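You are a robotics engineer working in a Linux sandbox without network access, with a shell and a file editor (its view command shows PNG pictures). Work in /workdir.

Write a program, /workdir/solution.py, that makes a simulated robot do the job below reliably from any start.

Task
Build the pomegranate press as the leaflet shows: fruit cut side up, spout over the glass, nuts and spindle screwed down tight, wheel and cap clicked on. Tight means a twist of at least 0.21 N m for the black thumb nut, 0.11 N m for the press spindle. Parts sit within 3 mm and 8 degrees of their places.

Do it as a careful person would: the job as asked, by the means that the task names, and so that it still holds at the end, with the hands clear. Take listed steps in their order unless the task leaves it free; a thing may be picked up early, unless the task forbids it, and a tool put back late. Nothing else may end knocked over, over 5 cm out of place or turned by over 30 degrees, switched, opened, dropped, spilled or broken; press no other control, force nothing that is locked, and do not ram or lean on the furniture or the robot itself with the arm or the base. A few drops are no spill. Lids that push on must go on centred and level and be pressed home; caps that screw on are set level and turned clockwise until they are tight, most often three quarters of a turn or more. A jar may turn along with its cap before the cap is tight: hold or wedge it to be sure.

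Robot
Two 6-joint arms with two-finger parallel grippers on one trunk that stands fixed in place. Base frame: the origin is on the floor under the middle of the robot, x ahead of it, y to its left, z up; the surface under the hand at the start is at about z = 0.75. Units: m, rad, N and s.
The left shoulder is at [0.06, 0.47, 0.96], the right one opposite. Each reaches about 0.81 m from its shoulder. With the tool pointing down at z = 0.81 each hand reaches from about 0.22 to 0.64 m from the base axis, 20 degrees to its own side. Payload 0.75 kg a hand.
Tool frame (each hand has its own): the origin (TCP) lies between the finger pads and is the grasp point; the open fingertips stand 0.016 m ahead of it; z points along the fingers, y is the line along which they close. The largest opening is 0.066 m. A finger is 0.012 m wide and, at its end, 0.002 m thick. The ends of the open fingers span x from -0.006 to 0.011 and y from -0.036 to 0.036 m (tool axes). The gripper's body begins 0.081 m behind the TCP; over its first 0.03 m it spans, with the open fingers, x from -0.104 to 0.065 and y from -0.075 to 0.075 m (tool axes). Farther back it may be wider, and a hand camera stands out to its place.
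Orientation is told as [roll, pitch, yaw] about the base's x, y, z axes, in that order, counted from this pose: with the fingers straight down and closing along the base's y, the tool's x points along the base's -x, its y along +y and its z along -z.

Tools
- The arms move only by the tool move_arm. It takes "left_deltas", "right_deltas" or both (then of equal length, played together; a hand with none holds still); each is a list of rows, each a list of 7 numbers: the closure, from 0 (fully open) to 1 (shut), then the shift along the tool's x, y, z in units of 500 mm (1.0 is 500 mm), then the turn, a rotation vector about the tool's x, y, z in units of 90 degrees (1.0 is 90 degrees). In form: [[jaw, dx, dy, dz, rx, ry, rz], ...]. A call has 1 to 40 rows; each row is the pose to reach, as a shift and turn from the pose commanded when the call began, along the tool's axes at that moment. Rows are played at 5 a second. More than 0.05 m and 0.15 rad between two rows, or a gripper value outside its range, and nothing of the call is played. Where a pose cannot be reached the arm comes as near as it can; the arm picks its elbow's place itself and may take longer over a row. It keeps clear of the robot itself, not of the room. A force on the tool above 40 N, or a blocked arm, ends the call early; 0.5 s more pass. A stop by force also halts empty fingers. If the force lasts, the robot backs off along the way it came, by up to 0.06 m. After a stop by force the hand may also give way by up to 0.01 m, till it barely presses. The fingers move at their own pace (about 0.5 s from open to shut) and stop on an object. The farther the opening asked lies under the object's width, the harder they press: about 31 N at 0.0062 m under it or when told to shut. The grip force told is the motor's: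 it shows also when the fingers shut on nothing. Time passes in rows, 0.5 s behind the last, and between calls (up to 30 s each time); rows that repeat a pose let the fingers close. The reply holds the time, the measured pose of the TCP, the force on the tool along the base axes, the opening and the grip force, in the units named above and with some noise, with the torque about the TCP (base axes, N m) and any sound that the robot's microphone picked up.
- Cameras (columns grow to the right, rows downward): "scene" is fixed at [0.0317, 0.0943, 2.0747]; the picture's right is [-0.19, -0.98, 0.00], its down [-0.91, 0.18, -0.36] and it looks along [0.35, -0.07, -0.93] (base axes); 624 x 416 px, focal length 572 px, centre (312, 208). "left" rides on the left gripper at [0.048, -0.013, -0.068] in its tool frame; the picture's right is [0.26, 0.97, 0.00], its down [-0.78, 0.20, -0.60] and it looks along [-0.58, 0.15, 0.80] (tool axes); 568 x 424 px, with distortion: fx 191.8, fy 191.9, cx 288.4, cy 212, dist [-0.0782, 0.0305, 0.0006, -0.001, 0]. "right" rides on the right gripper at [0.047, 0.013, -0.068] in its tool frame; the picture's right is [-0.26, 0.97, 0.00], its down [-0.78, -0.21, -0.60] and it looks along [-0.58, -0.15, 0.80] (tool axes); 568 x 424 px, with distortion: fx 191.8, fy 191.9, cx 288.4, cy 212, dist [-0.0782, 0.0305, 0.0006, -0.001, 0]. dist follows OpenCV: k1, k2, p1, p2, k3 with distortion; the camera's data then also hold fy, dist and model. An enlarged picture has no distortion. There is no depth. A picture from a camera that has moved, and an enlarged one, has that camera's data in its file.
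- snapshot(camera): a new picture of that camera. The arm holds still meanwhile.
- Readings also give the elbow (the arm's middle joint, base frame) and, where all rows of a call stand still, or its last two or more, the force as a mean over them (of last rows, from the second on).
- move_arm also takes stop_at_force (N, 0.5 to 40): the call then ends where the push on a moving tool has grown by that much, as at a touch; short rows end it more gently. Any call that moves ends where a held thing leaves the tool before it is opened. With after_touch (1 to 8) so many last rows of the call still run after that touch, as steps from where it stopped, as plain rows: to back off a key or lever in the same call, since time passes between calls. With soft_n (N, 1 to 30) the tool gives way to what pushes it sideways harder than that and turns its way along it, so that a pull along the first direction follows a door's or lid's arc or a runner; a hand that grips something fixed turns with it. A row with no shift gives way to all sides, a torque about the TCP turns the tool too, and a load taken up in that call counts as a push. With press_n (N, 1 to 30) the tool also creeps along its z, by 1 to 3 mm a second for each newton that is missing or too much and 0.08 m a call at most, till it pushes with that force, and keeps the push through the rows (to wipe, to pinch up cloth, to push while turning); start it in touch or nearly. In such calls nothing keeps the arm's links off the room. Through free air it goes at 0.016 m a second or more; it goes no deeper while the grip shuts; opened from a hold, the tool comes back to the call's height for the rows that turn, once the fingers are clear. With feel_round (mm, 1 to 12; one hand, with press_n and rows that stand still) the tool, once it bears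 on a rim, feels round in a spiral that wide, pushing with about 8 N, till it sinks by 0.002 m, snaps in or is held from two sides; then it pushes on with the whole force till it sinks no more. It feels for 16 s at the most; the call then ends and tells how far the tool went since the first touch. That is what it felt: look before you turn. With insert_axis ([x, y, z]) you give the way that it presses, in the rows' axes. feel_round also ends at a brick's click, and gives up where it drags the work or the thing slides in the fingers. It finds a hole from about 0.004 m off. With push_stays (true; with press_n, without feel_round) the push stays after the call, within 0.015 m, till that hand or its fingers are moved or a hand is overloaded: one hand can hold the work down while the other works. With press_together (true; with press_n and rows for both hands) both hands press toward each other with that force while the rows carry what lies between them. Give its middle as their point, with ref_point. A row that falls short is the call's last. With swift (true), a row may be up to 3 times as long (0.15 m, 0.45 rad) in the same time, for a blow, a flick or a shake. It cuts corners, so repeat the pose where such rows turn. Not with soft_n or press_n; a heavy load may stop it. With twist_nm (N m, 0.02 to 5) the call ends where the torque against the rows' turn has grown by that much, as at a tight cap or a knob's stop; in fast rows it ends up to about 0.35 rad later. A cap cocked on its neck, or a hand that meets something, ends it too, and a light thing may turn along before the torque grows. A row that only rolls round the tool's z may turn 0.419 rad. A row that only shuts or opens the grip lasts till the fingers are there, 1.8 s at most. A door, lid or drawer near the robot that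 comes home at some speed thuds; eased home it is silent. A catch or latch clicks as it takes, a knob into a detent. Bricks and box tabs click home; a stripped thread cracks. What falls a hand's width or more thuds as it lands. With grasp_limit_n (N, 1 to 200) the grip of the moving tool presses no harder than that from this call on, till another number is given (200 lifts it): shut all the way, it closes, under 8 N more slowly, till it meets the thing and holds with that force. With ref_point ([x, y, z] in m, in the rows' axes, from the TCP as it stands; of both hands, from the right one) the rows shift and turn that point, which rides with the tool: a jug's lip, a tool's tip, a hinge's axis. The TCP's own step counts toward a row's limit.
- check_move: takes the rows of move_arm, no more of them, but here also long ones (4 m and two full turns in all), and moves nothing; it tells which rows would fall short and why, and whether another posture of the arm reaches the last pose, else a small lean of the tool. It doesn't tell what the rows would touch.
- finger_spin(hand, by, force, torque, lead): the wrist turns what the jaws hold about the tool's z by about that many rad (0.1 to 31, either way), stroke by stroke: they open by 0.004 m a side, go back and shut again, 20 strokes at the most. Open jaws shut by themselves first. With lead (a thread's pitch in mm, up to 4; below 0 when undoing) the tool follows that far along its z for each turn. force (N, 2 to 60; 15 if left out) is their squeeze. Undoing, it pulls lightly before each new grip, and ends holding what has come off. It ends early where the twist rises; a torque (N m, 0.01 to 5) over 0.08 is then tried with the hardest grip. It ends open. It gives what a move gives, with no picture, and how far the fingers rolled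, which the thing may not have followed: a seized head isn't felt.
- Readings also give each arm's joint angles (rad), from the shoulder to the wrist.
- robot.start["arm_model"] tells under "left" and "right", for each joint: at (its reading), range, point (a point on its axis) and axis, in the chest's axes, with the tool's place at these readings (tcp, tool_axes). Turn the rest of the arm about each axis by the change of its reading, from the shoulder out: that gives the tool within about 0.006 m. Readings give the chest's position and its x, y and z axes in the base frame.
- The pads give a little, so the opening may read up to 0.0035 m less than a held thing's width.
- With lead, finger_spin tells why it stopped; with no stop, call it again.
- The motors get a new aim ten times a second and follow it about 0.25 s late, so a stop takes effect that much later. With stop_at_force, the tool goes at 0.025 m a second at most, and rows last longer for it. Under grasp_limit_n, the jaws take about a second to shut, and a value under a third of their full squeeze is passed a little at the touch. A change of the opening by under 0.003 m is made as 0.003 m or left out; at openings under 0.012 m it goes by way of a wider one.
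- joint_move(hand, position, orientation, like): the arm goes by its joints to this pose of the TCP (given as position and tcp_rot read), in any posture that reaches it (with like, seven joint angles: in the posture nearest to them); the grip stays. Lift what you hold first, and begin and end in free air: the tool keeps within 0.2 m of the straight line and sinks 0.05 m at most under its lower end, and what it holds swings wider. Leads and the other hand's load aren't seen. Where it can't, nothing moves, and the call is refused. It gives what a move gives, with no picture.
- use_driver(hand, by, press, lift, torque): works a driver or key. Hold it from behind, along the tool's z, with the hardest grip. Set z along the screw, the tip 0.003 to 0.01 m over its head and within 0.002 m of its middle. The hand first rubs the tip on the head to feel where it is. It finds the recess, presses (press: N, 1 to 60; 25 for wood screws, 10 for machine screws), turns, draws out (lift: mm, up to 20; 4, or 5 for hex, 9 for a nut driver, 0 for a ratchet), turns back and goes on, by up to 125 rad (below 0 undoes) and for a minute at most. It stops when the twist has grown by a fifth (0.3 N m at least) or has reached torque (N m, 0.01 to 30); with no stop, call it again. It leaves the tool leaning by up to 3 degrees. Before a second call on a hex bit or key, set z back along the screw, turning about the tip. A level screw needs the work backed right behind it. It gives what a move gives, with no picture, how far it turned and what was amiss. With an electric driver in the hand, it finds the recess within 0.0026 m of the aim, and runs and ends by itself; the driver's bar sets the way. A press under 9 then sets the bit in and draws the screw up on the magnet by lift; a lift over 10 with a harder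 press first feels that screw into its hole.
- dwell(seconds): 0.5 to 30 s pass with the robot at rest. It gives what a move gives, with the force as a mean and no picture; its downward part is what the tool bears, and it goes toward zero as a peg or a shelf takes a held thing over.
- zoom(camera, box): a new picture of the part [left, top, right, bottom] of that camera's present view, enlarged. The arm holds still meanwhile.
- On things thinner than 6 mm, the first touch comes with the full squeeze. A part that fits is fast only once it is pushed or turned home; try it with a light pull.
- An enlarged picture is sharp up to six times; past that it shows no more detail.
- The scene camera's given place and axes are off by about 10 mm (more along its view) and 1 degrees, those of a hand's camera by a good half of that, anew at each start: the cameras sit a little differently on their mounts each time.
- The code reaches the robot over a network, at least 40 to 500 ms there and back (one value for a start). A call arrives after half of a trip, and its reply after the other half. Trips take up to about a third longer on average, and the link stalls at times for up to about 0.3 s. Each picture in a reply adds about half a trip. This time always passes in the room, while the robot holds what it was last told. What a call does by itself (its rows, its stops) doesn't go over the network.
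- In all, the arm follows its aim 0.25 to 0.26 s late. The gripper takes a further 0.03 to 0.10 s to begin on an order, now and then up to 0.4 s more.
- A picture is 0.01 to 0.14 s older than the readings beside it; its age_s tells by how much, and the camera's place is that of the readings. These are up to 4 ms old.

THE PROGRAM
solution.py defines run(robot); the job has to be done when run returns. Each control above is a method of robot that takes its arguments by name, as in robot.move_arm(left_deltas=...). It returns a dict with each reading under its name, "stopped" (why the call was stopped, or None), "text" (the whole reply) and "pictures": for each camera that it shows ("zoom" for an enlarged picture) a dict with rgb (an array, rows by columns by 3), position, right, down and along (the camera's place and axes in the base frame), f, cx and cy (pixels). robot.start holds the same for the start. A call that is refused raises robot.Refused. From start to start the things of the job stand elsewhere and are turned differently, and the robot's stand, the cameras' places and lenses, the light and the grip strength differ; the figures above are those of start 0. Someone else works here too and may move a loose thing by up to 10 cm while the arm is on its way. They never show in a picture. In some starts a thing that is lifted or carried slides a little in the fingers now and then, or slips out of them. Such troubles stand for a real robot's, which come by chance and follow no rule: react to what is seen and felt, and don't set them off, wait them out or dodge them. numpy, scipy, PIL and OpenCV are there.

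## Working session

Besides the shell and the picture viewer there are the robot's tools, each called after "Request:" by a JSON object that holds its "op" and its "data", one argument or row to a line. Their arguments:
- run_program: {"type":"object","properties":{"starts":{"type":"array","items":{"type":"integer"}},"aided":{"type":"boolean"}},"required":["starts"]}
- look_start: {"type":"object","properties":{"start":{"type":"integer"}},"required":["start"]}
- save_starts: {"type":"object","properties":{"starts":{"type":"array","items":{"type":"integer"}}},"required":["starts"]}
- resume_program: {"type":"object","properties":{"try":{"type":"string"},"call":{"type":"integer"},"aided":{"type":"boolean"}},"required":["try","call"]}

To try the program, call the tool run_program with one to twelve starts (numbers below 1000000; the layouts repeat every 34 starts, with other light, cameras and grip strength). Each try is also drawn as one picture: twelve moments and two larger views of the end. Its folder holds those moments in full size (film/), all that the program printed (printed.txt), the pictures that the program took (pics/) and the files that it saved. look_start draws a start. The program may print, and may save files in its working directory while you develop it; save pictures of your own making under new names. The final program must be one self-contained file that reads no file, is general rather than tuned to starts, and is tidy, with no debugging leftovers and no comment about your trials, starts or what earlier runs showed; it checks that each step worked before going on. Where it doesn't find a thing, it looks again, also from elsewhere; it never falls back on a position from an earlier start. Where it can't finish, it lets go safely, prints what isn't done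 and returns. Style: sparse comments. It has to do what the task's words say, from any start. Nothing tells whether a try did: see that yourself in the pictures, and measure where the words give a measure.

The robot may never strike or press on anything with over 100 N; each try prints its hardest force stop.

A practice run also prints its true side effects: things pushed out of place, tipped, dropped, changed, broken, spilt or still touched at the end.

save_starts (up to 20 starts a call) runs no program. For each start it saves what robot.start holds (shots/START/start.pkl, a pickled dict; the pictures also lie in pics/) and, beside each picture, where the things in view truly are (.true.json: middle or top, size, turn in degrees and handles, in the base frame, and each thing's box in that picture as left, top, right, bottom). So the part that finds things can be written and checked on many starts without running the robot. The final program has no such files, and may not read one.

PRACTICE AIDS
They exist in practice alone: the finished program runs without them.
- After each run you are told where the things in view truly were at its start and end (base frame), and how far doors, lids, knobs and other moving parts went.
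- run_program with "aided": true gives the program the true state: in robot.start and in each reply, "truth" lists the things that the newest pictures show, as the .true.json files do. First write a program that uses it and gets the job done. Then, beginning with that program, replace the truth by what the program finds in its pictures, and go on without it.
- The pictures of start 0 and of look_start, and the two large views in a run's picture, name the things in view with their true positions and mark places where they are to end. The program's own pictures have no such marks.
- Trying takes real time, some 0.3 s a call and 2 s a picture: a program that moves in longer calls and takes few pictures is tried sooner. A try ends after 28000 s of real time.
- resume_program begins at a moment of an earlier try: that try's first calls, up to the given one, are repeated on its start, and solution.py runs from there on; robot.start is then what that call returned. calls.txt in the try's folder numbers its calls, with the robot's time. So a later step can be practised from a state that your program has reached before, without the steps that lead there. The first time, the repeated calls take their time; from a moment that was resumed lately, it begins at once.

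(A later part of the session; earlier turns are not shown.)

```bash
cd /workdir && cat src/f_plan.py src/g_survey.py
```

```text
# ---------------------------------------------------------------- keeping clear

def distances(points, obstacles, floor=True):
    """Signed distance from each point to the nearest obstacle or to the table."""
    x, y, hx, hy, r, wall, low, high, c, s = obstacles.T
    dx, dy, z = points[:, :1] - x, points[:, 1:2] - y, points[:, 2:]
    u, v = np.abs(c * dx + s * dy) - hx, np.abs(c * dy - s * dx) - hy
    side = np.hypot(np.maximum(u, 0), np.maximum(v, 0)) + np.minimum(np.maximum(u, v), 0) - r
    side = np.where(wall > 0, np.abs(side + wall / 2) - wall / 2, side)
    over = np.maximum(low - z, z - high)
    gap = np.hypot(np.maximum(side, 0), np.maximum(over, 0)) + np.minimum(np.maximum(side, over), 0)
    return np.minimum(gap.min(1, initial=1.0), points[:, 2] - TABLE if floor else 1.0)


def finger_skin():
    points = []
    for z in (*np.arange(15.5, -20, -3), -22, -27, -33, -40, -50, -60):
        s = (15.5 - max(z, -40)) / 55.5
        low, high = (-1.6 - 20.4 * s, 8.4 + 10.5 * s) if z > -45 else (-29, 26)
        points += [(x, y, z) for x in np.linspace(low, high, 3 + 2 * (z < -10)) for y in (5.5 * s, 1.8 + 24.6 * s)]
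    return np.array(points) * MM


def hand_balls():
    """Balls (middle and radius) that fill the gripper's body, its camera and its housing, with a margin."""
    balls = [(x, y, -96, 21) for x in (-10, 10) for y in np.linspace(-60, 60, 7)]
    balls += [(x, y, z, 20) for x, z in ((32, -85), (52, -76)) for y in (-14, 14)]
    balls += [(x, y, z, 22) for x, z in ((-35, -122), (-60, -127), (-88, -116), (-82, -135)) for y in (-10, 10)]
    balls += [(0, 0, z, 42) for z in (-125, -150, -175, -200)]
    return np.array(balls) * MM


FINGER_SKIN, HAND_BALLS = finger_skin(), hand_balls()


def finger_points(opening):
    return np.vstack([(FINGER_SKIN + (0, opening / 2, 0)) * (1, side, 1) for side in (-1, 1)])


def clearance(arm, q, obstacles, opening, load=None, exempt=None, floor=True):
    """How near the fingers, the held thing's points or the arm come to the obstacles.

    The fingers are not checked against the `exempt` obstacles, which they are meant to touch.
    """
    T, joints, _ = arm.links(q + arm.misreading(q))
    tips = apply(T, finger_points(opening) if load is None else np.vstack([finger_points(opening), load]))
    limb = joints[3] + np.linspace(0.1, 1, 8)[:, None] * (joints[2] - joints[3])
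    bulk = np.vstack([apply(T, HAND_BALLS[:, :3]), limb])
    everything = obstacles if exempt is None else np.vstack([obstacles, exempt])
    return min(distances(tips, obstacles, floor).min(), (distances(bulk, everything) - np.r_[HAND_BALLS[:, 3], [0.04] * 8]).min())


def lifted(arm, q, height):
    """The leg that raises the tool to a height, drawing it in toward the shoulder where it must."""
    T = arm.tool(q)
    inward = unit((arm.shoulder - T[:3, 3] + T[:3, 2] * TOOL_LENGTH) * (1, 1, 0))
    for pull in (0, 0.01, 0.025, 0.05, 0.09):
        leg = arm.leg(q, shifted(T, UP * max(height - T[2, 3], 0) + inward * pull))
        if leg is not None:
            return leg, pull > 0
    return None, False


def route(arm, start, goal, obstacles, opening, load=None, gap=0.012):
    """Legs from one set of joint readings to another: up no higher than needed, across, and down."""
    ends = [arm.tool(q) for q in (start, goal)]
    floor = [clearance(arm, q, obstacles, opening, load) for q in (start, goal)]

    def clear(leg, least):
        return all(clearance(arm, q, obstacles, opening, load) >= least for q in leg[::-1])

    low, high = sorted(T[2, 3] for T in ends)
    least = [min(f - 1.5 * MM, 4 * MM) for f in floor]
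    for loosely, height in itertools.product((load is None, True), [low, *np.arange(high, 1.2, 0.02)]):
        (up, _), (down, _) = lifted(arm, start, height), lifted(arm, goal, height)
        if up is None or down is None:
            continue
        options = [arm.leg(up[-1], arm.tool(down[-1]), turns) for turns in (0, 1, -1)]
        options = [leg for leg in options if leg is not None and np.abs(leg[-1] - down[-1]).max() < 0.05]
        if loosely:
            options.append(list(np.linspace(up[-1], down[-1], 2 + int(np.abs(up[-1] - down[-1]).max() / 0.03))))
        for across in options:
            if clear(across, gap) and clear(up, least[0]) and clear(down, least[1]):
                return [up, across, down[::-1]]
    return None


# ---------------------------------------------------------------- choosing grips

TILTS = np.array([0, -12, 12, -22, 22, -32, 32, -41, 41, -50, 50, -60, 60, -72, 72, -85, 85]) * DEG


def hand_pose(point, azimuth, tilt, grip=(0, 0, 0)):
    """The tool's pose with `grip` at the point; a positive tilt leans the hand back, away from the azimuth."""
    return frame(point, rz(azimuth) @ ry(-tilt) @ DOWN) @ frame(-np.array(grip, float))


def grip_pose(kind, azimuth, tilt, side):
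    """The tool's pose in the frame of the thing that it grips; on side 0 it pinches the flat faces of a head."""
    if side == 0:
        return hand_pose((0, 0, kind.at), azimuth, tilt) @ frame(R=rz(math.pi / 2)) @ frame((-3.4 * MM, 0, -22.5 * MM))
    lift = 5 * MM * (abs(math.cos(tilt)) + abs(math.sin(tilt)) - 1) if kind.at < 0.013 else 0
    point = rz(azimuth) @ (0, side * kind.aside, kind.at + lift)
    return hand_pose(point, azimuth, tilt, (2.5 * MM * (tilt != 0), 0, 10.5 * MM))


def holds(thing, T):
    """The tilts and sides by which a thing at this pose may be gripped."""
    found = list(itertools.product(TILTS, (1, -1) if thing.kind.aside else (1,)))
    if lies(T):
        found += [(sign * tilt * DEG, 1) for tilt in (97, 110, 122, 133) for sign in (-1, 1)]
        found += [(sign * math.pi / 2, 0) for sign in (-1, 1) if thing.name == "spindle"]
    return found


def azimuths(thing, side):
    return [a for a in np.arange(24) * math.tau / 24 if thing.name != "pan" or side * math.cos(a) > -0.7]


def strain(q):
    """A price for postures near a straight elbow, a straight wrist or the end of a joint's travel."""
    ends = np.minimum(q - JOINT_LOW, JOINT_HIGH - q)[[0, 1, 3, 4, 5]]
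    return 2 * math.exp((0.3 - q[2]) / 0.15) + 3 * math.exp(-abs(q[4]) / 0.2) + (q[4] < 0) + np.exp(-ends / 0.1).sum() + 0.1 * q[3] ** 2


class Stances:
    """The ways in which the arms can hold a thing at one pose and raise it straight by `rise`."""

    def __init__(self, thing, T, rise, obstacles, seat=False):
        self.thing, self.T, self.rise, self.seat, self.known = thing, T, rise, seat, {}
        self.opening, self.least = (thing.kind.ajar, -0.5 * MM) if seat else (thing.kind.open, 1.5 * MM)
        self.own = thing.obstacles(T)
        reach = norm(obstacles[:, :2] - T[:2, 3]) - norm(obstacles[:, 2:4]) - obstacles[:, 4]
        self.obstacles = obstacles[reach < 0.4]

    def price(self, arm, grip):
        T = self.T @ grip
        if abs(T[2, 1]) > 0.35 or T[2, 2] > 0.1 or apply(T, finger_points(self.opening))[:, 2].min() < TABLE - 1 * MM:
            return math.inf
        q = arm.readings(T)
        top = None if q is None else arm.readings(raised(T, self.rise), q)
        if top is None or np.abs(top - q).max() > 1.2:
            return math.inf
        gap = 1.0
        for height in np.r_[0, self.rise, np.arange(0.035, TABLE + 0.2 - T[2, 3], 0.035)]:
            on_way = arm.readings(raised(T, height), q) if height else q
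            if on_way is not None:
                spare = clearance(arm, on_way, self.obstacles, self.opening, exempt=self.own, floor=False)
                gap = min(gap, spare - 4 * MM * (height > self.rise + 0.01))
            if gap < self.least:
                return math.inf
        lean = math.atan2(-T[2, 0], -T[2, 2])
        price = 4 * math.exp(-gap / (5 * MM)) + max(strain(q), strain(top)) + (lean / 0.8) ** 2 + 0.6 * max(lean, 0) + 3 * abs(T[2, 1])
        if self.seat and len(self.thing.kind.marks):
            marks = apply(inv(grip), self.thing.kind.marks)
            price += (~arm.covers(marks) | fingers(self.thing.kind.width, 2).hides(marks, arm.mount[:3, 3])).sum()
        return price

    def options(self, arm, tilt, side):
        key = arm, tilt, side
            prices = [(self.price(arm, grip_pose(self.thing.kind, a, tilt, side)), a) for a in azimuths(self.thing, side)]
            self.known[key] = sorted(option for option in prices if option[0] < math.inf)


class Carry:
    """Which arm takes a thing, by which grip, and by how much it turns a round thing on the way."""

    def __init__(self, price, arm, grip, turn):
        self.price, self.arm, self.grip, self.turn = price, arm, grip, turn


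def carries(arms, source, target):
    """The ways to take a thing from one pose to another in one go, the cheapest first."""
    kind, found = source.thing.kind, []
    for (tilt, side), arm in itertools.product(holds(source.thing, source.T), arms):
        if not lies(target.T) and any((tilt / 0.8) ** 2 > carry.price for carry in found) or not source.options(arm, tilt, side):
            continue
        for (first, a), (second, b) in itertools.product(source.options(arm, tilt, side), target.options(arm, tilt, side)):
            turn = wrap(b - a)
            if not kind.symmetry or abs(math.remainder(turn, kind.symmetry)) < 1e-6:
                swing = norm(rotvec(target.T[:3, :3] @ rz(turn) @ source.T[:3, :3].T))
                found.append(Carry(first + second + 0.1 * swing + (side == 0), arm, (a, tilt, side), turn))
    return sorted(found, key=lambda carry: carry.price)


# ---------------------------------------------------------------- finding the things from above

AREA = np.array([(x, y, z) for x in (0.22, 0.85) for y in (-0.5, 0.64) for z in (TABLE, TABLE + 0.06)])


def overview(robot, camera, points=AREA, detail=0.9 * MM):
    """One large picture of the scene camera, pieced together from enlarged ones."""
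    lens = camera.lens
    size, centre = np.array(lens["rgb"].shape[1::-1]), np.array([lens["cx"], lens["cy"]])
    local = apply(inv(camera.camera(None)[0]), points)
    pixels = np.clip(local[:, :2] / local[:, 2:] * lens["f"] + centre, 0, size)
    tile = size // np.clip(round(local[:, 2].mean() / lens["f"] / detail), 2, 6)
    low = np.minimum(pixels.min(0).astype(int), size - tile)
    high = np.maximum(pixels.max(0).astype(int), low + tile)
    scale = size[0] / tile[0]
    whole = np.zeros((*((high - low) * scale).astype(int)[::-1], 3), np.uint8)
    steps = [np.linspace(a, b - t, math.ceil((b - a) / t)).astype(int) for a, b, t in zip(low, high, tile)]
    for corner in itertools.product(*steps):
        part = robot.zoom(camera="scene", box=[int(v) for v in (*corner, *(corner + tile))])["pictures"]["zoom"]
        gain = scale * lens["f"] / part["f"]
        shift = (centre - low) * scale - 0.5 - gain * (np.array([part["cx"], part["cy"]]) - 0.5)
        cv2.warpAffine(np.ascontiguousarray(part["rgb"][..., :3]), np.c_[np.eye(2) * gain, shift], whole.shape[1::-1],
                       whole, borderMode=cv2.BORDER_TRANSPARENT)
    cx, cy = (centre - low) * scale
    return View({"rgb": whole, "f": lens["f"] * scale, "cx": cx, "cy": cy}, camera.camera(None)[0])


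class TopView:
    """The overview laid flat on the table, a millimetre to the pixel; rows run along x, columns along y."""

    def __init__(self, view):
        self.view, self.origin = view, AREA.min(0) - (0.03, 0.03, 0)
        self.size = ((np.ptp(AREA, axis=0)[1::-1] + 0.09) / MM).astype(int)
        corners = np.float32([(0, 0), (1, 0), (0, 1), (1, 1)] * self.size)
        self.H = cv2.getPerspectiveTransform(np.float32([view.pixels(self.point(c[::-1])) for c in corners]), corners)
        self.rgb = self.flatten(view.smooth)
        shown = cv2.warpPerspective(np.ones(view.size[::-1], np.uint8), self.H, self.size) > 0
        r, g, b = np.moveaxis(np.log(self.rgb + 4), 2, 0)
        middle = slice(100, 450), slice(300, 1000)
        warmth, blush = (v - np.median(v[middle]) for v in (r - b, r - g))
        wood = shown & (abs(warmth) < 0.22) & (abs(blush) < 0.12) & (g > np.median(g[middle]) - 0.8)
        light = cv2.blur(g * wood, (121, 121)) / np.maximum(cv2.blur(wood * np.float32(1), (121, 121)), 1e-3)
        grey = warmth < -0.35
        self.colours = {"wood": wood, "grey": grey, "red": (blush > 0.4) & (warmth > 0), "any": shown,
                        "black": grey & (g < light - 0.15), "white": grey & (g > light + 0.2),
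                        "steel": grey & (g > light - 0.7), "clear": (abs(warmth + 0.28) < 0.14) & (abs(blush + 0.14) < 0.08),
                        "brass": (warmth > 0.1) & (blush < 0.1), "seeds": cv2.dilate(np.uint8(blush > 0.25), np.ones((7, 7))) > 0}
        self.edges, self.glare = oriented_edges(self.rgb), self.rgb[..., 0] > 235
        contours = cv2.findContours(cv2.morphologyEx(np.uint8(wood), cv2.MORPH_OPEN, np.ones((9, 9))),
                                    cv2.RETR_EXTERNAL, cv2.CHAIN_APPROX_SIMPLE)[0]
        table = cv2.fillConvexPoly(np.zeros(wood.shape, np.uint8), cv2.convexHull(max(contours, key=cv2.contourArea)), 1)
        self.inland = cv2.distanceTransform(np.pad(table, 1), cv2.DIST_L2, 5)[1:-1, 1:-1] * MM
        self.leaflet = self.pale_sheet()

    def pale_sheet(self):
        """The cells of the leaflet, the one large pale thing at the back of the table."""
        pale = np.uint8(self.colours["grey"] & ~self.colours["black"] & (self.inland > 0))
        pale = cv2.morphologyEx(cv2.morphologyEx(pale, cv2.MORPH_CLOSE, np.ones((5, 5))), cv2.MORPH_OPEN, np.ones((5, 15)))
        pale[:int((0.6 - self.origin[0]) / MM)] = 0
        contours = cv2.findContours(pale, cv2.RETR_EXTERNAL, cv2.CHAIN_APPROX_SIMPLE)[0]
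        sheet = np.zeros_like(pale)
        for contour in contours:
            if cv2.contourArea(contour) > 2e4 and cv2.boundingRect(contour)[2] > 300:
                cv2.fillPoly(sheet, [contour], 1)
        sheet = cv2.morphologyEx(cv2.morphologyEx(sheet, cv2.MORPH_CLOSE, np.ones((3, 91))), cv2.MORPH_OPEN, np.ones((3, 101)))
        return cv2.dilate(sheet, np.ones((7, 15))) > 0

    def flatten(self, image):
        return cv2.warpPerspective(image, self.H, self.size, borderMode=cv2.BORDER_REPLICATE)

    def point(self, cell, height=0.0):
        """The point at this height over the table that is seen at a cell."""
        ground = self.origin + np.r_[cell, 0] * MM
        return ground + (self.view.eye - ground) * height / (self.view.eye[2] - TABLE)

    def cells(self, points):
        eye = self.view.eye
        ground = eye + (points - eye) * (eye[2] - TABLE) / (eye[2] - points[..., 2:])
        return (ground - self.origin)[..., :2] / MM

    def at_height(self, image, height):
        """Moves what an image shows at this height (mm) to the cells that lie right under it."""
        a, b = (self.cells(self.origin + np.array([k, k, height]) * MM)[::-1] for k in (0, 1))
        return cv2.warpAffine(image, np.c_[np.diag(b - a), a], self.size, flags=cv2.INTER_LINEAR | cv2.WARP_INVERSE_MAP)

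    def gain(self, height):
        return 1 / (1 - height * MM / (self.view.eye[2] - TABLE))

    def circles(self, radius, height):
        """For each cell, how well a level circle of this radius and height (mm) stands over it."""
        total = 0
        for k in range(48):
            dx, dy = heading(k * math.tau / 48)[:2] * radius * self.gain(height)
            total = total + np.roll(self.edges[(k + 1) // 2 % 12], (-round(dy), -round(dx)), (0, 1))
        return self.at_height(total / 48, height)

    def share(self, colour, inner, outer, height):
        """For each cell, the share of a level ring over it that has this colour."""
        n = int(outer * self.gain(height)) + 1
        radius = np.hypot(*np.mgrid[-n:n + 1, -n:n + 1]) / self.gain(height)
        kernel = np.float32((radius >= inner) & (radius <= outer))
        return self.at_height(cv2.filter2D(np.float32(self.colours[colour]), -1, kernel / kernel.sum()), height)

    def likeness(self, name):
        rims, colour, *ring = LOOKS[name]
        return np.mean([self.circles(*rim) for rim in rims], 0) * np.minimum(0.15 + 1.2 * self.share(colour, *ring), 1)

    def peaks(self, image, count):
        image = image * (self.inland > 0) * ~self.leaflet
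        found = np.argwhere((image == maximum_filter(image, 15)) & (image > 0.3 * image.max()))
        return [(image[tuple(cell)], self.point(cell)) for cell in found[np.argsort(-image[tuple(found.T)])[:count]]]

    def cover(self, things, margin=3):
        """The cells at which these things are seen."""
        mask = np.zeros(self.size[::-1], np.uint8)
        for thing in things:
            for skin in thing.kind.skins:
                cv2.fillConvexPoly(mask, cv2.convexHull(np.int32(self.cells(apply(thing.T, skin))[:, ::-1])), 1)
        return cv2.dilate(mask, np.ones((2 * margin + 1,) * 2)) > 0

    def patches(self, mask, gaps=3, specks=5):
        """Middle cell, long and short side, direction and area of each patch of a mask, the largest first."""
        mask = cv2.morphologyEx(mask.astype(np.uint8), cv2.MORPH_CLOSE, np.ones((gaps, gaps)))
        mask = cv2.morphologyEx(mask, cv2.MORPH_OPEN, np.ones((specks, specks)))
        found = []
        for contour in cv2.findContours(mask, cv2.RETR_EXTERNAL, cv2.CHAIN_APPROX_SIMPLE)[0]:
            corners = cv2.boxPoints(cv2.minAreaRect(contour))[:, ::-1]
            short, long = sorted((corners[1] - corners[0], corners[2] - corners[1]), key=norm)
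            found.append((corners.mean(0), norm(long) * MM, norm(short) * MM, math.atan2(long[1], long[0]),
                          cv2.contourArea(contour) * MM ** 2))
        return sorted(found, key=lambda patch: -patch[4])

    def fit(self, shape, T, others=(), shift=2.0, turn=0.0):
        doubt = spread([shift, shift, 1.5], [0.1, 0.1, turn + 0.01])
        return refine([(self.view, [(t.kind.shape, t.T) for t in others])], shape, T, doubt, T, (3, 2, 1.5, 1, 1))


class Ground:
    """Tells how far points lie inside the table's edge, and how far from anything but bare table."""

    def __init__(self, top):
        bare = cv2.morphologyEx(np.uint8(top.colours["wood"] | top.glare), cv2.MORPH_CLOSE, np.ones((5, 5))) | (top.inland < 4 * MM)
        self.origin = top.origin
        self.maps = np.dstack([top.inland, cv2.distanceTransform(bare, cv2.DIST_L2, 5) * MM])[::2, ::2].copy()

    def __call__(self, points):
        cells = np.clip((points - self.origin)[:, :2] / (2 * MM), 0, np.array(self.maps.shape[:2]) - 1).astype(int)
        return self.maps[cells[:, 0], cells[:, 1]].T


# Rims (radius, height) of each round thing; then its colour and the ring (radii, height) that has this colour.
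LOOKS = {
    "pan": ([(46, 19.5), (43.2, 19.5)], "steel", 8, 36, 4),
    "basket": ([(34, 49.5), (30.6, 49.5)], "steel", 31, 33.5, 50),
    "disc": ([(29, 8.5)], "white", 7, 27, 9),
    "fruit": ([(28.1, 26.2)], "seeds", 8, 22, 26),
    "wheel": ([(29.1, 13), (29.1, 5), (4.5, 19)], "black", 8, 26, 13),
    "plate": ([(29, 5), (29, 0), (9, 29.5)], "black", 0, 26, 6),
    "strainer": ([(24.6, 21.5), (16.4, 16)], "steel", 0, 24, 18),
    "nut": ([(16, 15.5), (4.5, 15.5)], "black", 6, 14, 16),
    "cap": ([(10.2, 11.5), (10.1, 0)], "red", 0, 8, 12),
    "glass": ([(19.8, 41.5), (20, 0), (17, 7.3)], "clear", 0, 15, 20),
    "washer": ([(12, 3.5), (4.6, 3.5)], "brass", 6, 11, 4),
    "bush": ([(13, 25.5), (6.6, 25.5)], "red", 15, 30, 14),
}


def find_base(top):
    fits = []
    for cell, long, short, direction, _ in top.patches(top.colours["red"]):
        if 0.12 < short and long < 0.4:
            for yaw in direction + np.arange(4) * math.pi / 2:
                prior = frame(top.point(cell, 0.02) - 0.02 * UP, rz(yaw)) @ frame((0, 0.025, 0))
                doubt = np.c_[spread([12, 12, 0], [0, 0, 5])[:, [0, 1, 5]],
                              np.r_[unit(prior[:3, 3] - top.view.eye) * 0.02, 0, 0, 0], spread(0, 0.7)[:, 3:5]]
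                fits.append(locate([(top.view, ())], BASE, prior, doubt))
    best = max(fits, key=lambda fit: fit.merit, default=None)
    return best if best and best.score > 0.3 else None


def find_rack(top):
    """Finds the rack by the washers, the tops of the columns and the holder on it."""
    marks = [(top.circles(12, 21.5), RACK_SEATS["washer"]), (top.circles(13, 33.5) + top.circles(6.8, 34), [HOLDER]),
             ((top.circles(9.5, 149.5) + top.circles(4.5, 149.5)) / 2, RACK_SEATS["column"])]
    marks = [(cv2.dilate(image, np.ones((2, 2)), anchor=(0, 0))[::2, ::2], seats) for image, seats in marks]
    options = []
    for yaw in np.arange(0, 360, 1.5) * DEG:
        total = sum(np.roll(image, -np.round(rz(yaw)[:2] @ seat / 2).astype(int), (0, 1)) for image, seats in marks for seat in seats)
        options.append((total.max(), frame(top.point(2 * np.array(np.unravel_index(total.argmax(), total.shape))), rz(yaw))))
    fits = [top.fit(LOADED_RACK, T, turn=1.5) for _, T in sorted(options, key=lambda option: -option[0])[:6]]
    return max(fits, key=lambda fit: fit.score)


def turned_to(top, point, colour, marks):
    """The upright pose at a point that lays the most of these marks (mm) on a colour."""
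    poses = [frame(point, rz(yaw)) for yaw in np.arange(0, 360, 2) * DEG]
    cells = [np.clip(top.cells(apply(T, np.array(marks) * MM)), 0, top.size[::-1] - 1).astype(int) for T in poses]
    hits = np.array([top.colours[colour][tuple(c.T)].mean() for c in cells])
    hits = sum(np.roll(hits, k) for k in range(-2, 3)) / 5
    return poses[hits.argmax()], hits.max()


def find_standing(top, name, others, count=6):
    """Upright poses at which a thing of this name may stand, with a rating of each."""
    kind, found = KINDS[name], []
    shown = top.at_height(np.float32(~top.cover([t for t in others if t.name != "rack"], 0)), kind.top / MM / 2)
    for likeness, point in top.peaks(top.likeness("bush" if name == "crossbar" else name) * shown, count):
        T, backing = frame(point), 1.0
        if name == "crossbar":
            T, backing = turned_to(top, point, "red", [(s * x, y, 14) for s in (-1, 1) for x in (25, 40, 55, 84) for y in (-10, 10)])
        elif name == "pan":
            T, _ = turned_to(top, point, "grey", [(x, -y, 10) for y in range(52, 80, 4) for x in (-6, 0, 6)])
        fit = top.fit(kind.shape, T, others, turn=2.0 if kind.symmetry else 0.0)
        found.append((backing * math.sqrt(max(likeness, 0) * fit.score), level(fit.T)))
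    return found


def find_lying(top, name, others):
    """The best match of a long metal thing that lies where none of the others is."""
    kind, image = KINDS[name], top.view.steeliness(0.7)
    for thing in others:
        for skin in thing.kind.skins if thing.name != "rack" else ():
            cv2.fillConvexPoly(image, cv2.convexHull(np.int32(top.view.pixels(apply(thing.T, skin)))), -0.5)
    flat = top.flatten(np.maximum(image, 0))
    spots = cv2.blur(flat, (15, 15)) - 2 * cv2.blur(flat, (75, 75))
    fits = []
    for _, point in top.peaks(top.at_height(spots, 15), 4):
        for yaw in np.arange(4) * math.pi / 2:
            centre = [*point[:2], TABLE + kind.width / 2 + 2 * MM, yaw, 5 * DEG]
            fits.append(match_metal([(top.view, image)], kind, centre, [9 * MM, 9 * MM, 2 * MM, 0.6, 5 * DEG], 6))
    return max(fits, key=lambda fit: fit.score, default=Fit(frame()))


def survey(top, wanted, known):
    """Finds things like the wanted ones, the plainest first, apart from each other and from the known ones."""
    found, names = [], [thing.name for thing in wanted]
    options = [(rating, name, T) for name in sorted(set(names) & {*LOOKS, "crossbar"}) for rating, T in find_standing(top, name, known)]

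    def familiar(name, T):
        return any(t.name == name and t.T is not None and norm(offset(t.T, T)[:2]) < 7 * MM for t in wanted)

    for rating, name, T in sorted(options, key=lambda option: -option[0] - 0.1 * familiar(*option[1:])):
        thing = Thing(name, T)
        others = np.vstack([t.obstacles() for t in known + found])
        free = distances(apply(T, thing.kind.skin * (0.7, 0.7, 0) + (0, 0, 0.008)), others).min() > 0
        if rating > (0.18 if name == "glass" else 0.3) and free and sum(t.name == name for t in found) < names.count(name):
            if not familiar(name, T):  #DBG
                log(f"found {name} {rating:.2f} {T[:2, 3] * 1e3}")  #DBG
            found.append(thing)
    if "spindle" in names:
        fit = find_lying(top, "spindle", known + found)
        if not familiar("spindle", fit.T):  #DBG
            log(f"found spindle {fit.score:.2f} {fit.T[:3, 3] * 1e3} tilt {tilt_of(fit.T) / DEG:.0f}")  #DBG
        found += [Thing("spindle", fit.T)] if fit.score > 0.48 else []
    return found


def find_clutter(top, things):
    """Obstacles for the leaflet, which leans back, and for whatever else is on the table."""
    rows = []
    if top.leaflet.any():
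        x, y = top.origin[:2, None] + np.array(np.nonzero(top.leaflet)) * MM
        foot = y[x < x.min() + 0.04]
        rows += [[x.min() + 0.155 + 0.2 * h, (foot.min() + foot.max()) / 2, 0.15, np.ptp(foot) / 2, 0, 0, 0, TABLE + h + 0.1, 1, 0]
                 for h in (0, 0.1, 0.2)]
    plain = top.colours["wood"] | top.glare | top.cover(things, 6)
    plain |= cv2.dilate(np.uint8(top.leaflet), np.ones((21, 61))) > 0
    strange = np.uint8(top.colours["any"] & (top.inland > 6 * MM) & ~plain)
    strange = cv2.morphologyEx(cv2.morphologyEx(strange, cv2.MORPH_CLOSE, np.ones((7, 7))), cv2.MORPH_OPEN, np.ones((11, 11)))
    for row in range(0, int((0.8 - top.origin[0]) / MM), 50):
        for y, x, width, length, _ in cv2.connectedComponentsWithStats(strange[row:row + 50])[2][1:]:
            middle = top.point((row + x + length / 2, y + width / 2))
            rows.append([*middle[:2], length * MM / 2, width * MM / 2, 0, 0, 0, TABLE + min(0.05, width * MM + 0.01), 1, 0])
    return np.array(rows).reshape(-1, 10)
```

```bash
cd /workdir && cat src/h_cell.py src/i_skills.py
```

```text
# ---------------------------------------------------------------- the workplace

TRUNK = np.array([[0, 0, 0.18, 0.7, 0, 0, 0, 0.85, 1, 0]] + [[0.06, y, 0, 0, 0.1, 0, 0, 1.04, 1, 0] for y in (-0.47, 0.47)])
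PARTS = ["glass", "strainer", "pan", "disc", "fruit", "basket", "plate", "column", "column", "crossbar",
         "washer", "washer", "nut", "nut", "spindle", "wheel", "cap"]


class Missing(Trouble):
    """A thing is not where it was thought to be."""


class Cell:
    """Knows the arms, the cameras and where the things are."""

    def __init__(self, robot):
        self.robot = robot
        self.arms = [Arm(robot, side) for side in HANDS]
        self.camera = FixedCamera(robot.start["pictures"]["scene"])
        self.calibration = Calibration([*self.arms, self.camera])
        self.base = Thing("base")
        self.things = [self.base]
        self.clutter, self.rack, self.ground = TRUNK, None, None

    def obstacles(self, *without):
        standing = [t for t in self.things if t.T is not None and t.holder is None and t not in without]
        return np.vstack([self.clutter] + [t.obstacles() for t in standing])

    def rest(self, arm):
        return arm.readings(hand_pose((0.15, -0.62 * arm.sign, 1.08), -0.9 * arm.sign, 0))

    def park(self, arm):
        if norm(arm.q - self.rest(arm)) > 0.1:
            self.travel(arm, self.rest(arm), False)

    def travel(self, arm, goal, alone=True, **options):
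        for other in self.arms:
            if alone and other is not arm:
                self.park(other)
        legs = route(arm, arm.q, goal, self.obstacles(), arm.opening, arm.load(), **options)
        if legs is None:
            raise Trouble(f"no free way for the {arm.side} arm")
        arm.follow(legs)

    def make_room(self):
        for arm in self.arms:
            up, _ = lifted(arm, arm.q, 1.06)
            up = up or [arm.q]
            arm.follow([up, list(np.linspace(up[-1], self.rest(arm), 40))])

    def viewpoints(self, arm):
        """Joint readings, well above everything, from which the hand's camera shows the base."""
        random, found = np.random.default_rng(1), []
        marks, hand = apply(self.base.T, self.base.kind.skin[::9]), fingers(FULL_OPENING, 3)
        for _ in range(4000):
            point = self.base.T[:3, 3] + random.uniform((-0.26, -0.22, 0.25), (0, 0.22, 0.32))
            T = hand_pose(point, random.uniform(-2.2, 2.2), random.uniform(-35, 50) * DEG)
            q = arm.readings(T) if 0.28 < point[0] < 0.56 else None
            if q is None or q[2] < 0.6 or abs(q[3]) > 1.3 or abs(q[5]) > 2.6 or q[4] < 0.4:
                continue
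            local = apply(inv(arm.camera(q)[0]), marks)
            if (np.abs(local[:, :2]) < (0.95, 0.75) * local[:, 2:]).all():
                if hand.hides(apply(inv(T), marks), arm.mount[:3, 3]).mean() < 0.1:
                    found.append(q)
        return [q for q in found[:200] if clearance(arm, q, self.obstacles(), FULL_OPENING) > 0.04]

    def sight_base(self, arm):
        calibration, place = self.calibration, len(self.calibration.places) - 1
        T, doubt = calibration.places[place], calibration.doubt(arm, arm.q, place)
        blur = 2 * norm(doubt[:3]).max()
        view = arm.look(np.vstack([apply(T, BASE.corners) + d for d in np.r_[np.eye(3), -np.eye(3)] * blur]), 1.05)
        fit = locate([(view, arm.blockers())], BASE, T, doubt, 6)
        keep(view, [(BASE, fit.T)], "cal")  #DBG
        log(f"sight {arm.side} score {fit.score:.2f} n {fit.count} surprise {fit.surprise:.1f} {mmdeg(offset(T, fit.T))}")  #DBG
        if fit.score < 0.32 or fit.count < 60:
            return False
        calibration.add(arm, arm.q, place, view, fit)
        self.base.T = calibration.places[place]
        return True

    def sight_fingers(self, arm):
        shape = Shape(*fingers(arm.opening).solids[::2])
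        view = arm.look(apply(arm.T, [(x, y, z) for x in (-0.01, 0.02) for y in (-0.045, 0.045) for z in (-0.015, 0.02)]))
        fit = locate([(view, ())], shape, arm.T, self.calibration.doubt(arm, arm.q, None))
        keep(view, [(shape, fit.T)], "fingers")  #DBG
        log(f"fingers {arm.side} score {fit.score:.2f} n {fit.count} surprise {fit.surprise:.1f} {mmdeg(offset(arm.T, fit.T))}")  #DBG
        if fit.score > 0.4:
            self.calibration.add(arm, arm.q, None, view, fit)

    def calibrate(self, arm, views=7):
        """Looks at the base from the postures that tell the most about the arm's errors."""
        calibration, options, done = self.calibration, self.viewpoints(arm), 0

        def worth(q):
            C, target, J = calibration.chain_of(arm, q, len(calibration.places) - 1)
            far = norm(C[:3, 3] - target[:3, 3]) / 0.3
            J = np.linalg.solve(spread(0.5 * far ** 2, 0.15 * far), J)
            return np.linalg.slogdet(np.eye(6) + J @ calibration.covariance @ J.T)[1] - 0.2 * norm(q - arm.q)

        for _ in range(min(views + 5, len(options))):
            q = options.pop(max(range(len(options)), key=lambda k: worth(options[k])))
            self.travel(arm, q, gap=0.035)
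            done += self.sight_base(arm)
            if done in (4, 6):
                self.sight_fingers(arm)
            if done == views:
                return calibration.weed()
        raise Trouble(f"the {arm.side} camera does not find the base")

    def get_bearings(self):
        self.make_room()
        view = overview(self.robot, self.camera)
        fit = find_base(TopView(view))
        if fit is None:
            raise Trouble("the base is not to be seen")
        self.calibration.new_place(fit.T)
        self.calibration.add(self.camera, None, 0, view, fit)
        self.base.T = self.calibration.places[0]
        for arm in self.arms:
            self.calibrate(arm)
        self.rack = Thing("rack", level(find_rack(self.look_over()).T))
        self.things += [self.rack] + [Thing(name) for name in PARTS]
        for name, seats in RACK_SEATS.items():
            for thing, at in zip(self.named(name), seats):
                thing.mount(self.rack, frame(np.array(at) * MM))

    def named(self, name):
        return [thing for thing in self.things if thing.name == name]

    def look_over(self):
        for arm in self.arms:
            self.park(arm)
        view = overview(self.robot, self.camera)
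        keep(view, [], "over")  #DBG
        return TopView(view)

    def take_stock(self):
        """Finds the loose parts anew; one that is hidden from above is taken to be where it was last seen."""
        top = self.look_over()
        loose = [t for t in self.things if t.name in PARTS and t.parent is None]
        known = [t for t in self.things if t not in loose]
        found, hidden = survey(top, loose, known), top.cover([t for t in known if t is not self.rack])
        self.clutter, self.ground = np.vstack([TRUNK, find_clutter(top, known + found)]), Ground(top)
        pairs = [(1 if old.T is None else norm(offset(old.T, new.T)[:3]), old, new)
                 for old in loose for new in found if old.name == new.name]
        for _, old, new in sorted(pairs, key=lambda pair: pair[0]):
            if old in loose and new in found:
                old.T = new.T
                loose.remove(old)
                found.remove(new)
        for thing in loose:
            if thing.T is not None and hidden[top.cover([thing], 0)].sum() < 0.25 * top.cover([thing], 0).sum():
                thing.T = None
            log(f"not found {thing.name} {thing.T is not None}")  #DBG

    def blockers(self, arm, *skip):
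        return arm.blockers() + [(t.kind.shape, t.T) for t in self.things if t.T is not None and t not in skip]

    def aim(self, arm, thing, margin):
        corners = apply(thing.T, thing.kind.skin)
        return arm.look(np.vstack([corners + d for d in np.r_[np.eye(3), -np.eye(3)] * margin]), 1.05)

    def sight(self, arm, thing, shift, turn, view=None, axes=None):
        """Fits a thing to a picture of the hand's camera; shift and turn tell how sure its pose is."""
        view = view or self.aim(arm, thing, 2.5 * max(shift) * MM)
        doubt = lever(apply(thing.T, (0, 0, thing.kind.at)), thing.T[:3, 3]) @ spread(shift, turn, axes)
        fit = locate([(view, self.blockers(arm, thing))], thing.kind.shape, thing.T, doubt)
        keep(view, [(thing.kind.shape, fit.T)], thing.name)  #DBG
        log(f"  sight {thing.name} score {fit.score:.2f} n {fit.count} surprise {fit.surprise:.1f} {mmdeg(offset(thing.T, fit.T))}")  #DBG
        return fit

    def sight_press(self, arm, shift=2.0, turn=0.4, views=(), skip=()):
        """Measures the base, with all that is built on it, where the hand's camera sees it now."""
        built = [t for t in self.things if t.parent is self.base and t not in skip]
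        shape = Shape(*BASE.solids, *[Posed(t.kind.shape, t.pose) for t in built])
        views = [self.aim(arm, self.base, 2 * shift * MM), *views]
        blockers = self.blockers(arm, self.base, *built)
        prior, middle = level(self.base.T), self.base.T[:3, 3] + 0.1 * UP
        doubt = lever(middle, prior[:3, 3]) @ spread([shift, shift, 2], [0.4, 0.4, turn])
        fit = locate([(view, blockers) for view in views], shape, prior, doubt, 2)
        keep(views[0], [(shape, fit.T)], "press")  #DBG
        log(f"  sight press score {fit.score:.2f} n {fit.count} surprise {fit.surprise:.1f} {mmdeg(offset(prior, fit.T))}")  #DBG
        if fit.score < 0.25:
            raise Missing("the press is not where it was")
        self.base.T = fit.T


# ---------------------------------------------------------------- taking and setting down

HOVER = 6 * MM


def resting_poses(thing):
    """The ways in which a thing may be left on the table, at the origin; one that lies keeps its slope."""
    kind = thing.kind
    if not lies(thing.T):
        return [frame((0, 0, TABLE), rz(yaw)) for yaw in np.arange(0, kind.symmetry or 0.1, 30 * DEG)]
    poses = [lying((0, 0, 0), yaw, math.asin(thing.T[2, 2]), kind) for yaw in np.arange(8) * math.pi / 4]
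    return [raised(T, TABLE - apply(T, kind.skin)[:, 2].min()) for T in poses]


class Handler(Cell):
    """Takes things and sets them down."""

    def lookout(self, arm, T, height, thing=None):
        """Joint readings for a look from over a pose of the tool: this high, or higher to take in the thing."""
        best = q = arm.readings(T)
        if q is None:
            raise Trouble("a pose is out of reach")
        for rise in (height / 2, *(height + np.arange(6) * 0.015)):
            leg, _ = lifted(arm, q, T[2, 3] + rise)
            if leg is None:
                break
            best = leg[-1]
            if rise >= height and (thing is None or arm.covers(apply(inv(arm.tool(best)) @ thing.T, thing.kind.skin)).all()):
                break
        return best

    def find_close(self, arm, thing):
        """Measures a thing that is about to be taken; tells how far it is from where it was thought to be."""
        before = thing.T
        if lies(before):
            return self.find_lying_close(arm, thing)
        turn = 3 if thing.kind.symmetry else 0.01
        lean = 0.3 if thing.parent is None else 1.5
        fit = self.sight(arm, thing, [5, 5, 1.5], [lean, lean, turn])
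        if fit.score < 0.25:
            thing.lose()
        thing.T = fit.T if thing.parent else level(fit.T, fit.T[2, 3])
        return norm(offset(before, fit.T)[:2])

    def find_lying_close(self, arm, thing):
        kind, before = thing.kind, thing.T
        view = self.aim(arm, thing, 0.015)
        centre = [*apply(before, (0, 0, kind.at)), math.atan2(before[1, 2], before[0, 2]), math.asin(before[2, 2])]
        fit = match_metal([(view, view.steeliness(2.5))], kind, centre, [5 * MM, 5 * MM, 3 * MM, 8 * DEG, 6 * DEG])
        keep(view, [(kind.shape, fit.T)], thing.name)  #DBG
        log(f"  lying {thing.name} score {fit.score:.2f} tilt {tilt_of(fit.T) / DEG:.0f} {mmdeg(offset(before, fit.T))}")  #DBG
        if fit.score < 0.3:
            thing.lose()
        thing.T = fit.T
        return norm(offset(before, fit.T)[:2])

    def grasp(self, arm, thing, grip):
        """Brings the open fingers round a thing."""
        kind = thing.kind
        G = grip_pose(kind, *grip)
        over = thing.obstacles()[:, 7].max() - (thing.T @ G)[2, 3] + 0.022
        if arm.jaw > 0:
            arm.set_jaw(FULL_OPENING)
        self.travel(arm, self.lookout(arm, thing.T @ G, over + 0.015 + 0.03 * max(grip[1], 0), thing))
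        if self.find_close(arm, thing) > 0.012:
            raise Trouble(f"the {thing.name} has shifted")
        goal = thing.T @ G
        arm.set_jaw(kind.open)
        for T in (raised(goal, over - 0.002), raised(goal, over - 0.008)):
            if arm.readings(T, arm.q) is not None:
                arm.line(T)
                break
        arm.settle(raised(goal, arm.T[2, 3] - goal[2, 3]), within=1.0 * MM, slack=4 * MM, tries=3)
        arm.line(raised(goal, 1.0 * MM), 0.008)
        arm.settle(goal, within=0.8 * MM, tries=3)

    def pick(self, arm, thing, grip):
        kind, rise = thing.kind, self.rise_of(thing)
        log(f"pick {thing.name} {arm.side} az {grip[0] / DEG:.0f} tilt {grip[1] / DEG:.0f} {grip[2]}")  #DBG
        self.grasp(arm, thing, grip)
        arm.set_jaw(0, kind.force)
        width = kind.width if grip[2] else 16 * MM
        if not max(width - 5 * MM, 0.4 * width) < arm.opening < width + 5 * MM:
            arm.set_jaw(kind.open)
            self.withdraw(arm, thing)
            raise Missing(f"the fingers did not close on the {thing.name}")
        thing.mount(arm)
        thing.pose[1, 3] -= apply(thing.pose, rz(grip[0]) @ (0, grip[2] * kind.aside, kind.at))[1]
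        arm.held, arm.gripped = thing, arm.opening
        goal = raised(arm.T, rise)
        arm.line(goal, 0.008)
        if goal[2, 3] - arm.T[2, 3] > 3 * MM:
            arm.settle(goal, within=2 * MM, slack=3 * MM, tries=2)

    def rise_of(self, thing):
        """How far a thing has to go straight up to come free."""
        if thing.parent is self.rack:
            return (0.045 if thing.name == "column" else 0.008) + HOVER
        return 0.012

    def withdraw(self, arm, thing):
        height = thing.obstacles()[:, 7].max() + 0.022
        for T in (raised(arm.T, max(height - arm.T[2, 3], 0.005)), raised(arm.T, 0.012)):
            if arm.readings(T, arm.q) is not None:
                return arm.line(T, 0.012)

    def sight_held(self, arm):
        thing = arm.held
        view = self.aim(arm, thing, 8 * MM)
        fit = self.sight(arm, thing, [1.5, 0.5, 1.5], [3 if thing.kind.aside else 1, 3, 1.5], view, arm.T[:3, :3])
        if fit.score < 0.2:
            raise Trouble(f"the {thing.name} does not sit in the fingers as it should")
        thing.T = fit.T
        return view

    def put(self, arm, parent):
        thing, arm.held = arm.held, None
        thing.mount(parent)
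        self.release(arm, thing)

    def release(self, arm, thing):
        arm.set_jaw(thing.kind.ajar)
        arm.lag = np.clip(arm.lag, -DEAD_BAND, DEAD_BAND)
        self.withdraw(arm, thing)
        arm.set_jaw(FULL_OPENING)

    def sink(self, arm, goal, depth, speed, **options):
        """Lowers the tool toward `depth` under the goal; tells how far above the goal it has stayed."""
        leg = arm.leg(arm.q, raised(goal, -depth))
        if leg is None:
            raise Trouble("the way down is out of reach")
        arm.follow([leg], speed, free=False, **options)
        log(f"  sink {mmdeg(-arm.stray(goal, (0, 0, 0.01)))}")  #DBG
        return arm.T[2, 3] - goal[2, 3]

    def set_down(self, arm, T):
        """Stands the held thing on the table."""
        thing = arm.held
        self.travel(arm, self.lookout(arm, raised(T, 0.012) @ inv(thing.pose), 0.015))
        if not lies(T):
            self.sight_held(arm)
        goal = T @ inv(thing.pose)
        arm.line(raised(goal, 5 * MM), 0.012)
        self.sink(arm, goal, 3.5 * MM, 0.003)
        self.put(arm, None)
        thing.T = thing.T if lies(T) else level(thing.T)

    def fit_in(self, arm, seat, turn):
        """Lowers the held thing into its seat on the press."""
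        thing = arm.held

        def tool(height):
            return raised(self.base.T @ seat.start() @ frame(R=rz(turn)), height) @ inv(thing.pose)

        for attempt in range(4):
            self.travel(arm, self.lookout(arm, tool(seat.rise + HOVER), 0.025), gap=0.012 if attempt == 0 else 0.0)
            self.sight_press(arm, views=[self.sight_held(arm)])
            foot = thing.pose[:3, 3]
            arm.line(tool(seat.rise + HOVER), 0.012)
            arm.settle(tool(seat.rise + 1.5 * MM), foot, within=seat.play, rise=HOVER)
            entry = max(seat.rise - 9 * MM, 0)
            if not entry or self.sink(arm, tool(entry), 0, 0.003) < 4.5 * MM:
                if self.slide_down(arm, tool(0), 0.006 if entry else 0.003) < np.clip(seat.rise / 3, 2.5 * MM, 6 * MM):
                    return
            arm.line(tool(seat.rise + HOVER), 0.008)
        raise Trouble(f"the {thing.name} does not go into its place")

    def slide_down(self, arm, goal, speed):
        """Goes on down after a stop by force, which may be only the joints' friction, as long as it gets anywhere."""
        height = arm.T[2, 3] - goal[2, 3]
        while True:
            before, height = height, self.sink(arm, goal, 3 * MM, speed, stop_at_force=22)
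            if not arm.reply["stopped"] or before - height < 3 * MM:
                return height

    def check_seated(self, arm, thing, wanted):
        """Measures a thing that has been let go on the press; tells whether it sits as it should."""
        arm.line(arm.tool(self.lookout(arm, arm.T, 0.025, thing)))
        thing.pose = level(frame(wanted[:3, 3], thing.pose[:3, :3]), wanted[2, 3])
        self.sight_press(arm, skip=[thing])
        fit = self.sight(arm, thing, [2, 2, 2], [1.5, 1.5, 2 if thing.kind.symmetry else 0.01])
        thing.T = fit.T
        error = offset(wanted, thing.pose)
        log(f"seated {thing.name} {mmdeg(error)[:3]} tilt {tilt_of(thing.pose) / DEG:.1f}")  #DBG
        return fit.score > 0.2 and norm(error[:3]) < 2.7 * MM and tilt_of(thing.pose) < 5 * DEG

    def spots(self, thing, near, avoid=None, count=10):
        """Free poses on the table for a thing, well apart, and as near to a point as may be."""
        step = 4 * MM
        grid = np.stack(np.meshgrid(np.arange(0.2, 0.7, step), np.arange(-0.5, 0.6, step), indexing="ij"), -1)
        points = np.c_[grid.reshape(-1, 2), np.full(grid[..., 0].size, TABLE)]
        others = self.obstacles(thing) if avoid is None else np.vstack([self.obstacles(thing), avoid])
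        others[:, 6] = 0
        inland, bare = self.ground(points)
        room = np.float32(np.min([distances(points, others, False), inland + 0.004, bare + 0.014], 0).reshape(grid.shape[:2]))
        attitudes, found = resting_poses(thing), []
        for T in attitudes:
            footprint = np.zeros((81, 81), np.uint8)
            for skin in thing.kind.skins:
                cv2.fillConvexPoly(footprint, cv2.convexHull(np.int32(apply(T, skin)[:, 1::-1] / step + 40.5)), 1)
            free = cv2.erode(room, footprint, borderValue=0)
            price = np.where(free > 0.015, norm(grid - near[:2]) + 3 * np.maximum(0.04 - free, 0), np.inf)
            for _ in range(max(count // len(attitudes), count // 3)):
                if price.min() < np.inf:
                    spot = grid[np.unravel_index(price.argmin(), price.shape)]
                    found.append(shifted(T, (*spot, 0)))
                    price[norm(grid - spot) < 0.045] = np.inf
        return found

    def stances(self, thing, T, rise, seat=False):
        return Stances(thing, T, rise, self.obstacles(thing), seat)

    def let_go(self):
        """Gets both hands empty and away from the things."""
        for arm in self.arms:
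            if arm.held is not None:
                raise Trouble("holding")
            arm.set_jaw(FULL_OPENING)

    def move_over(self, carry, thing, spot):
        self.pick(carry.arm, thing, carry.grip)
        self.set_down(carry.arm, spot @ frame(R=rz(carry.turn)))
```

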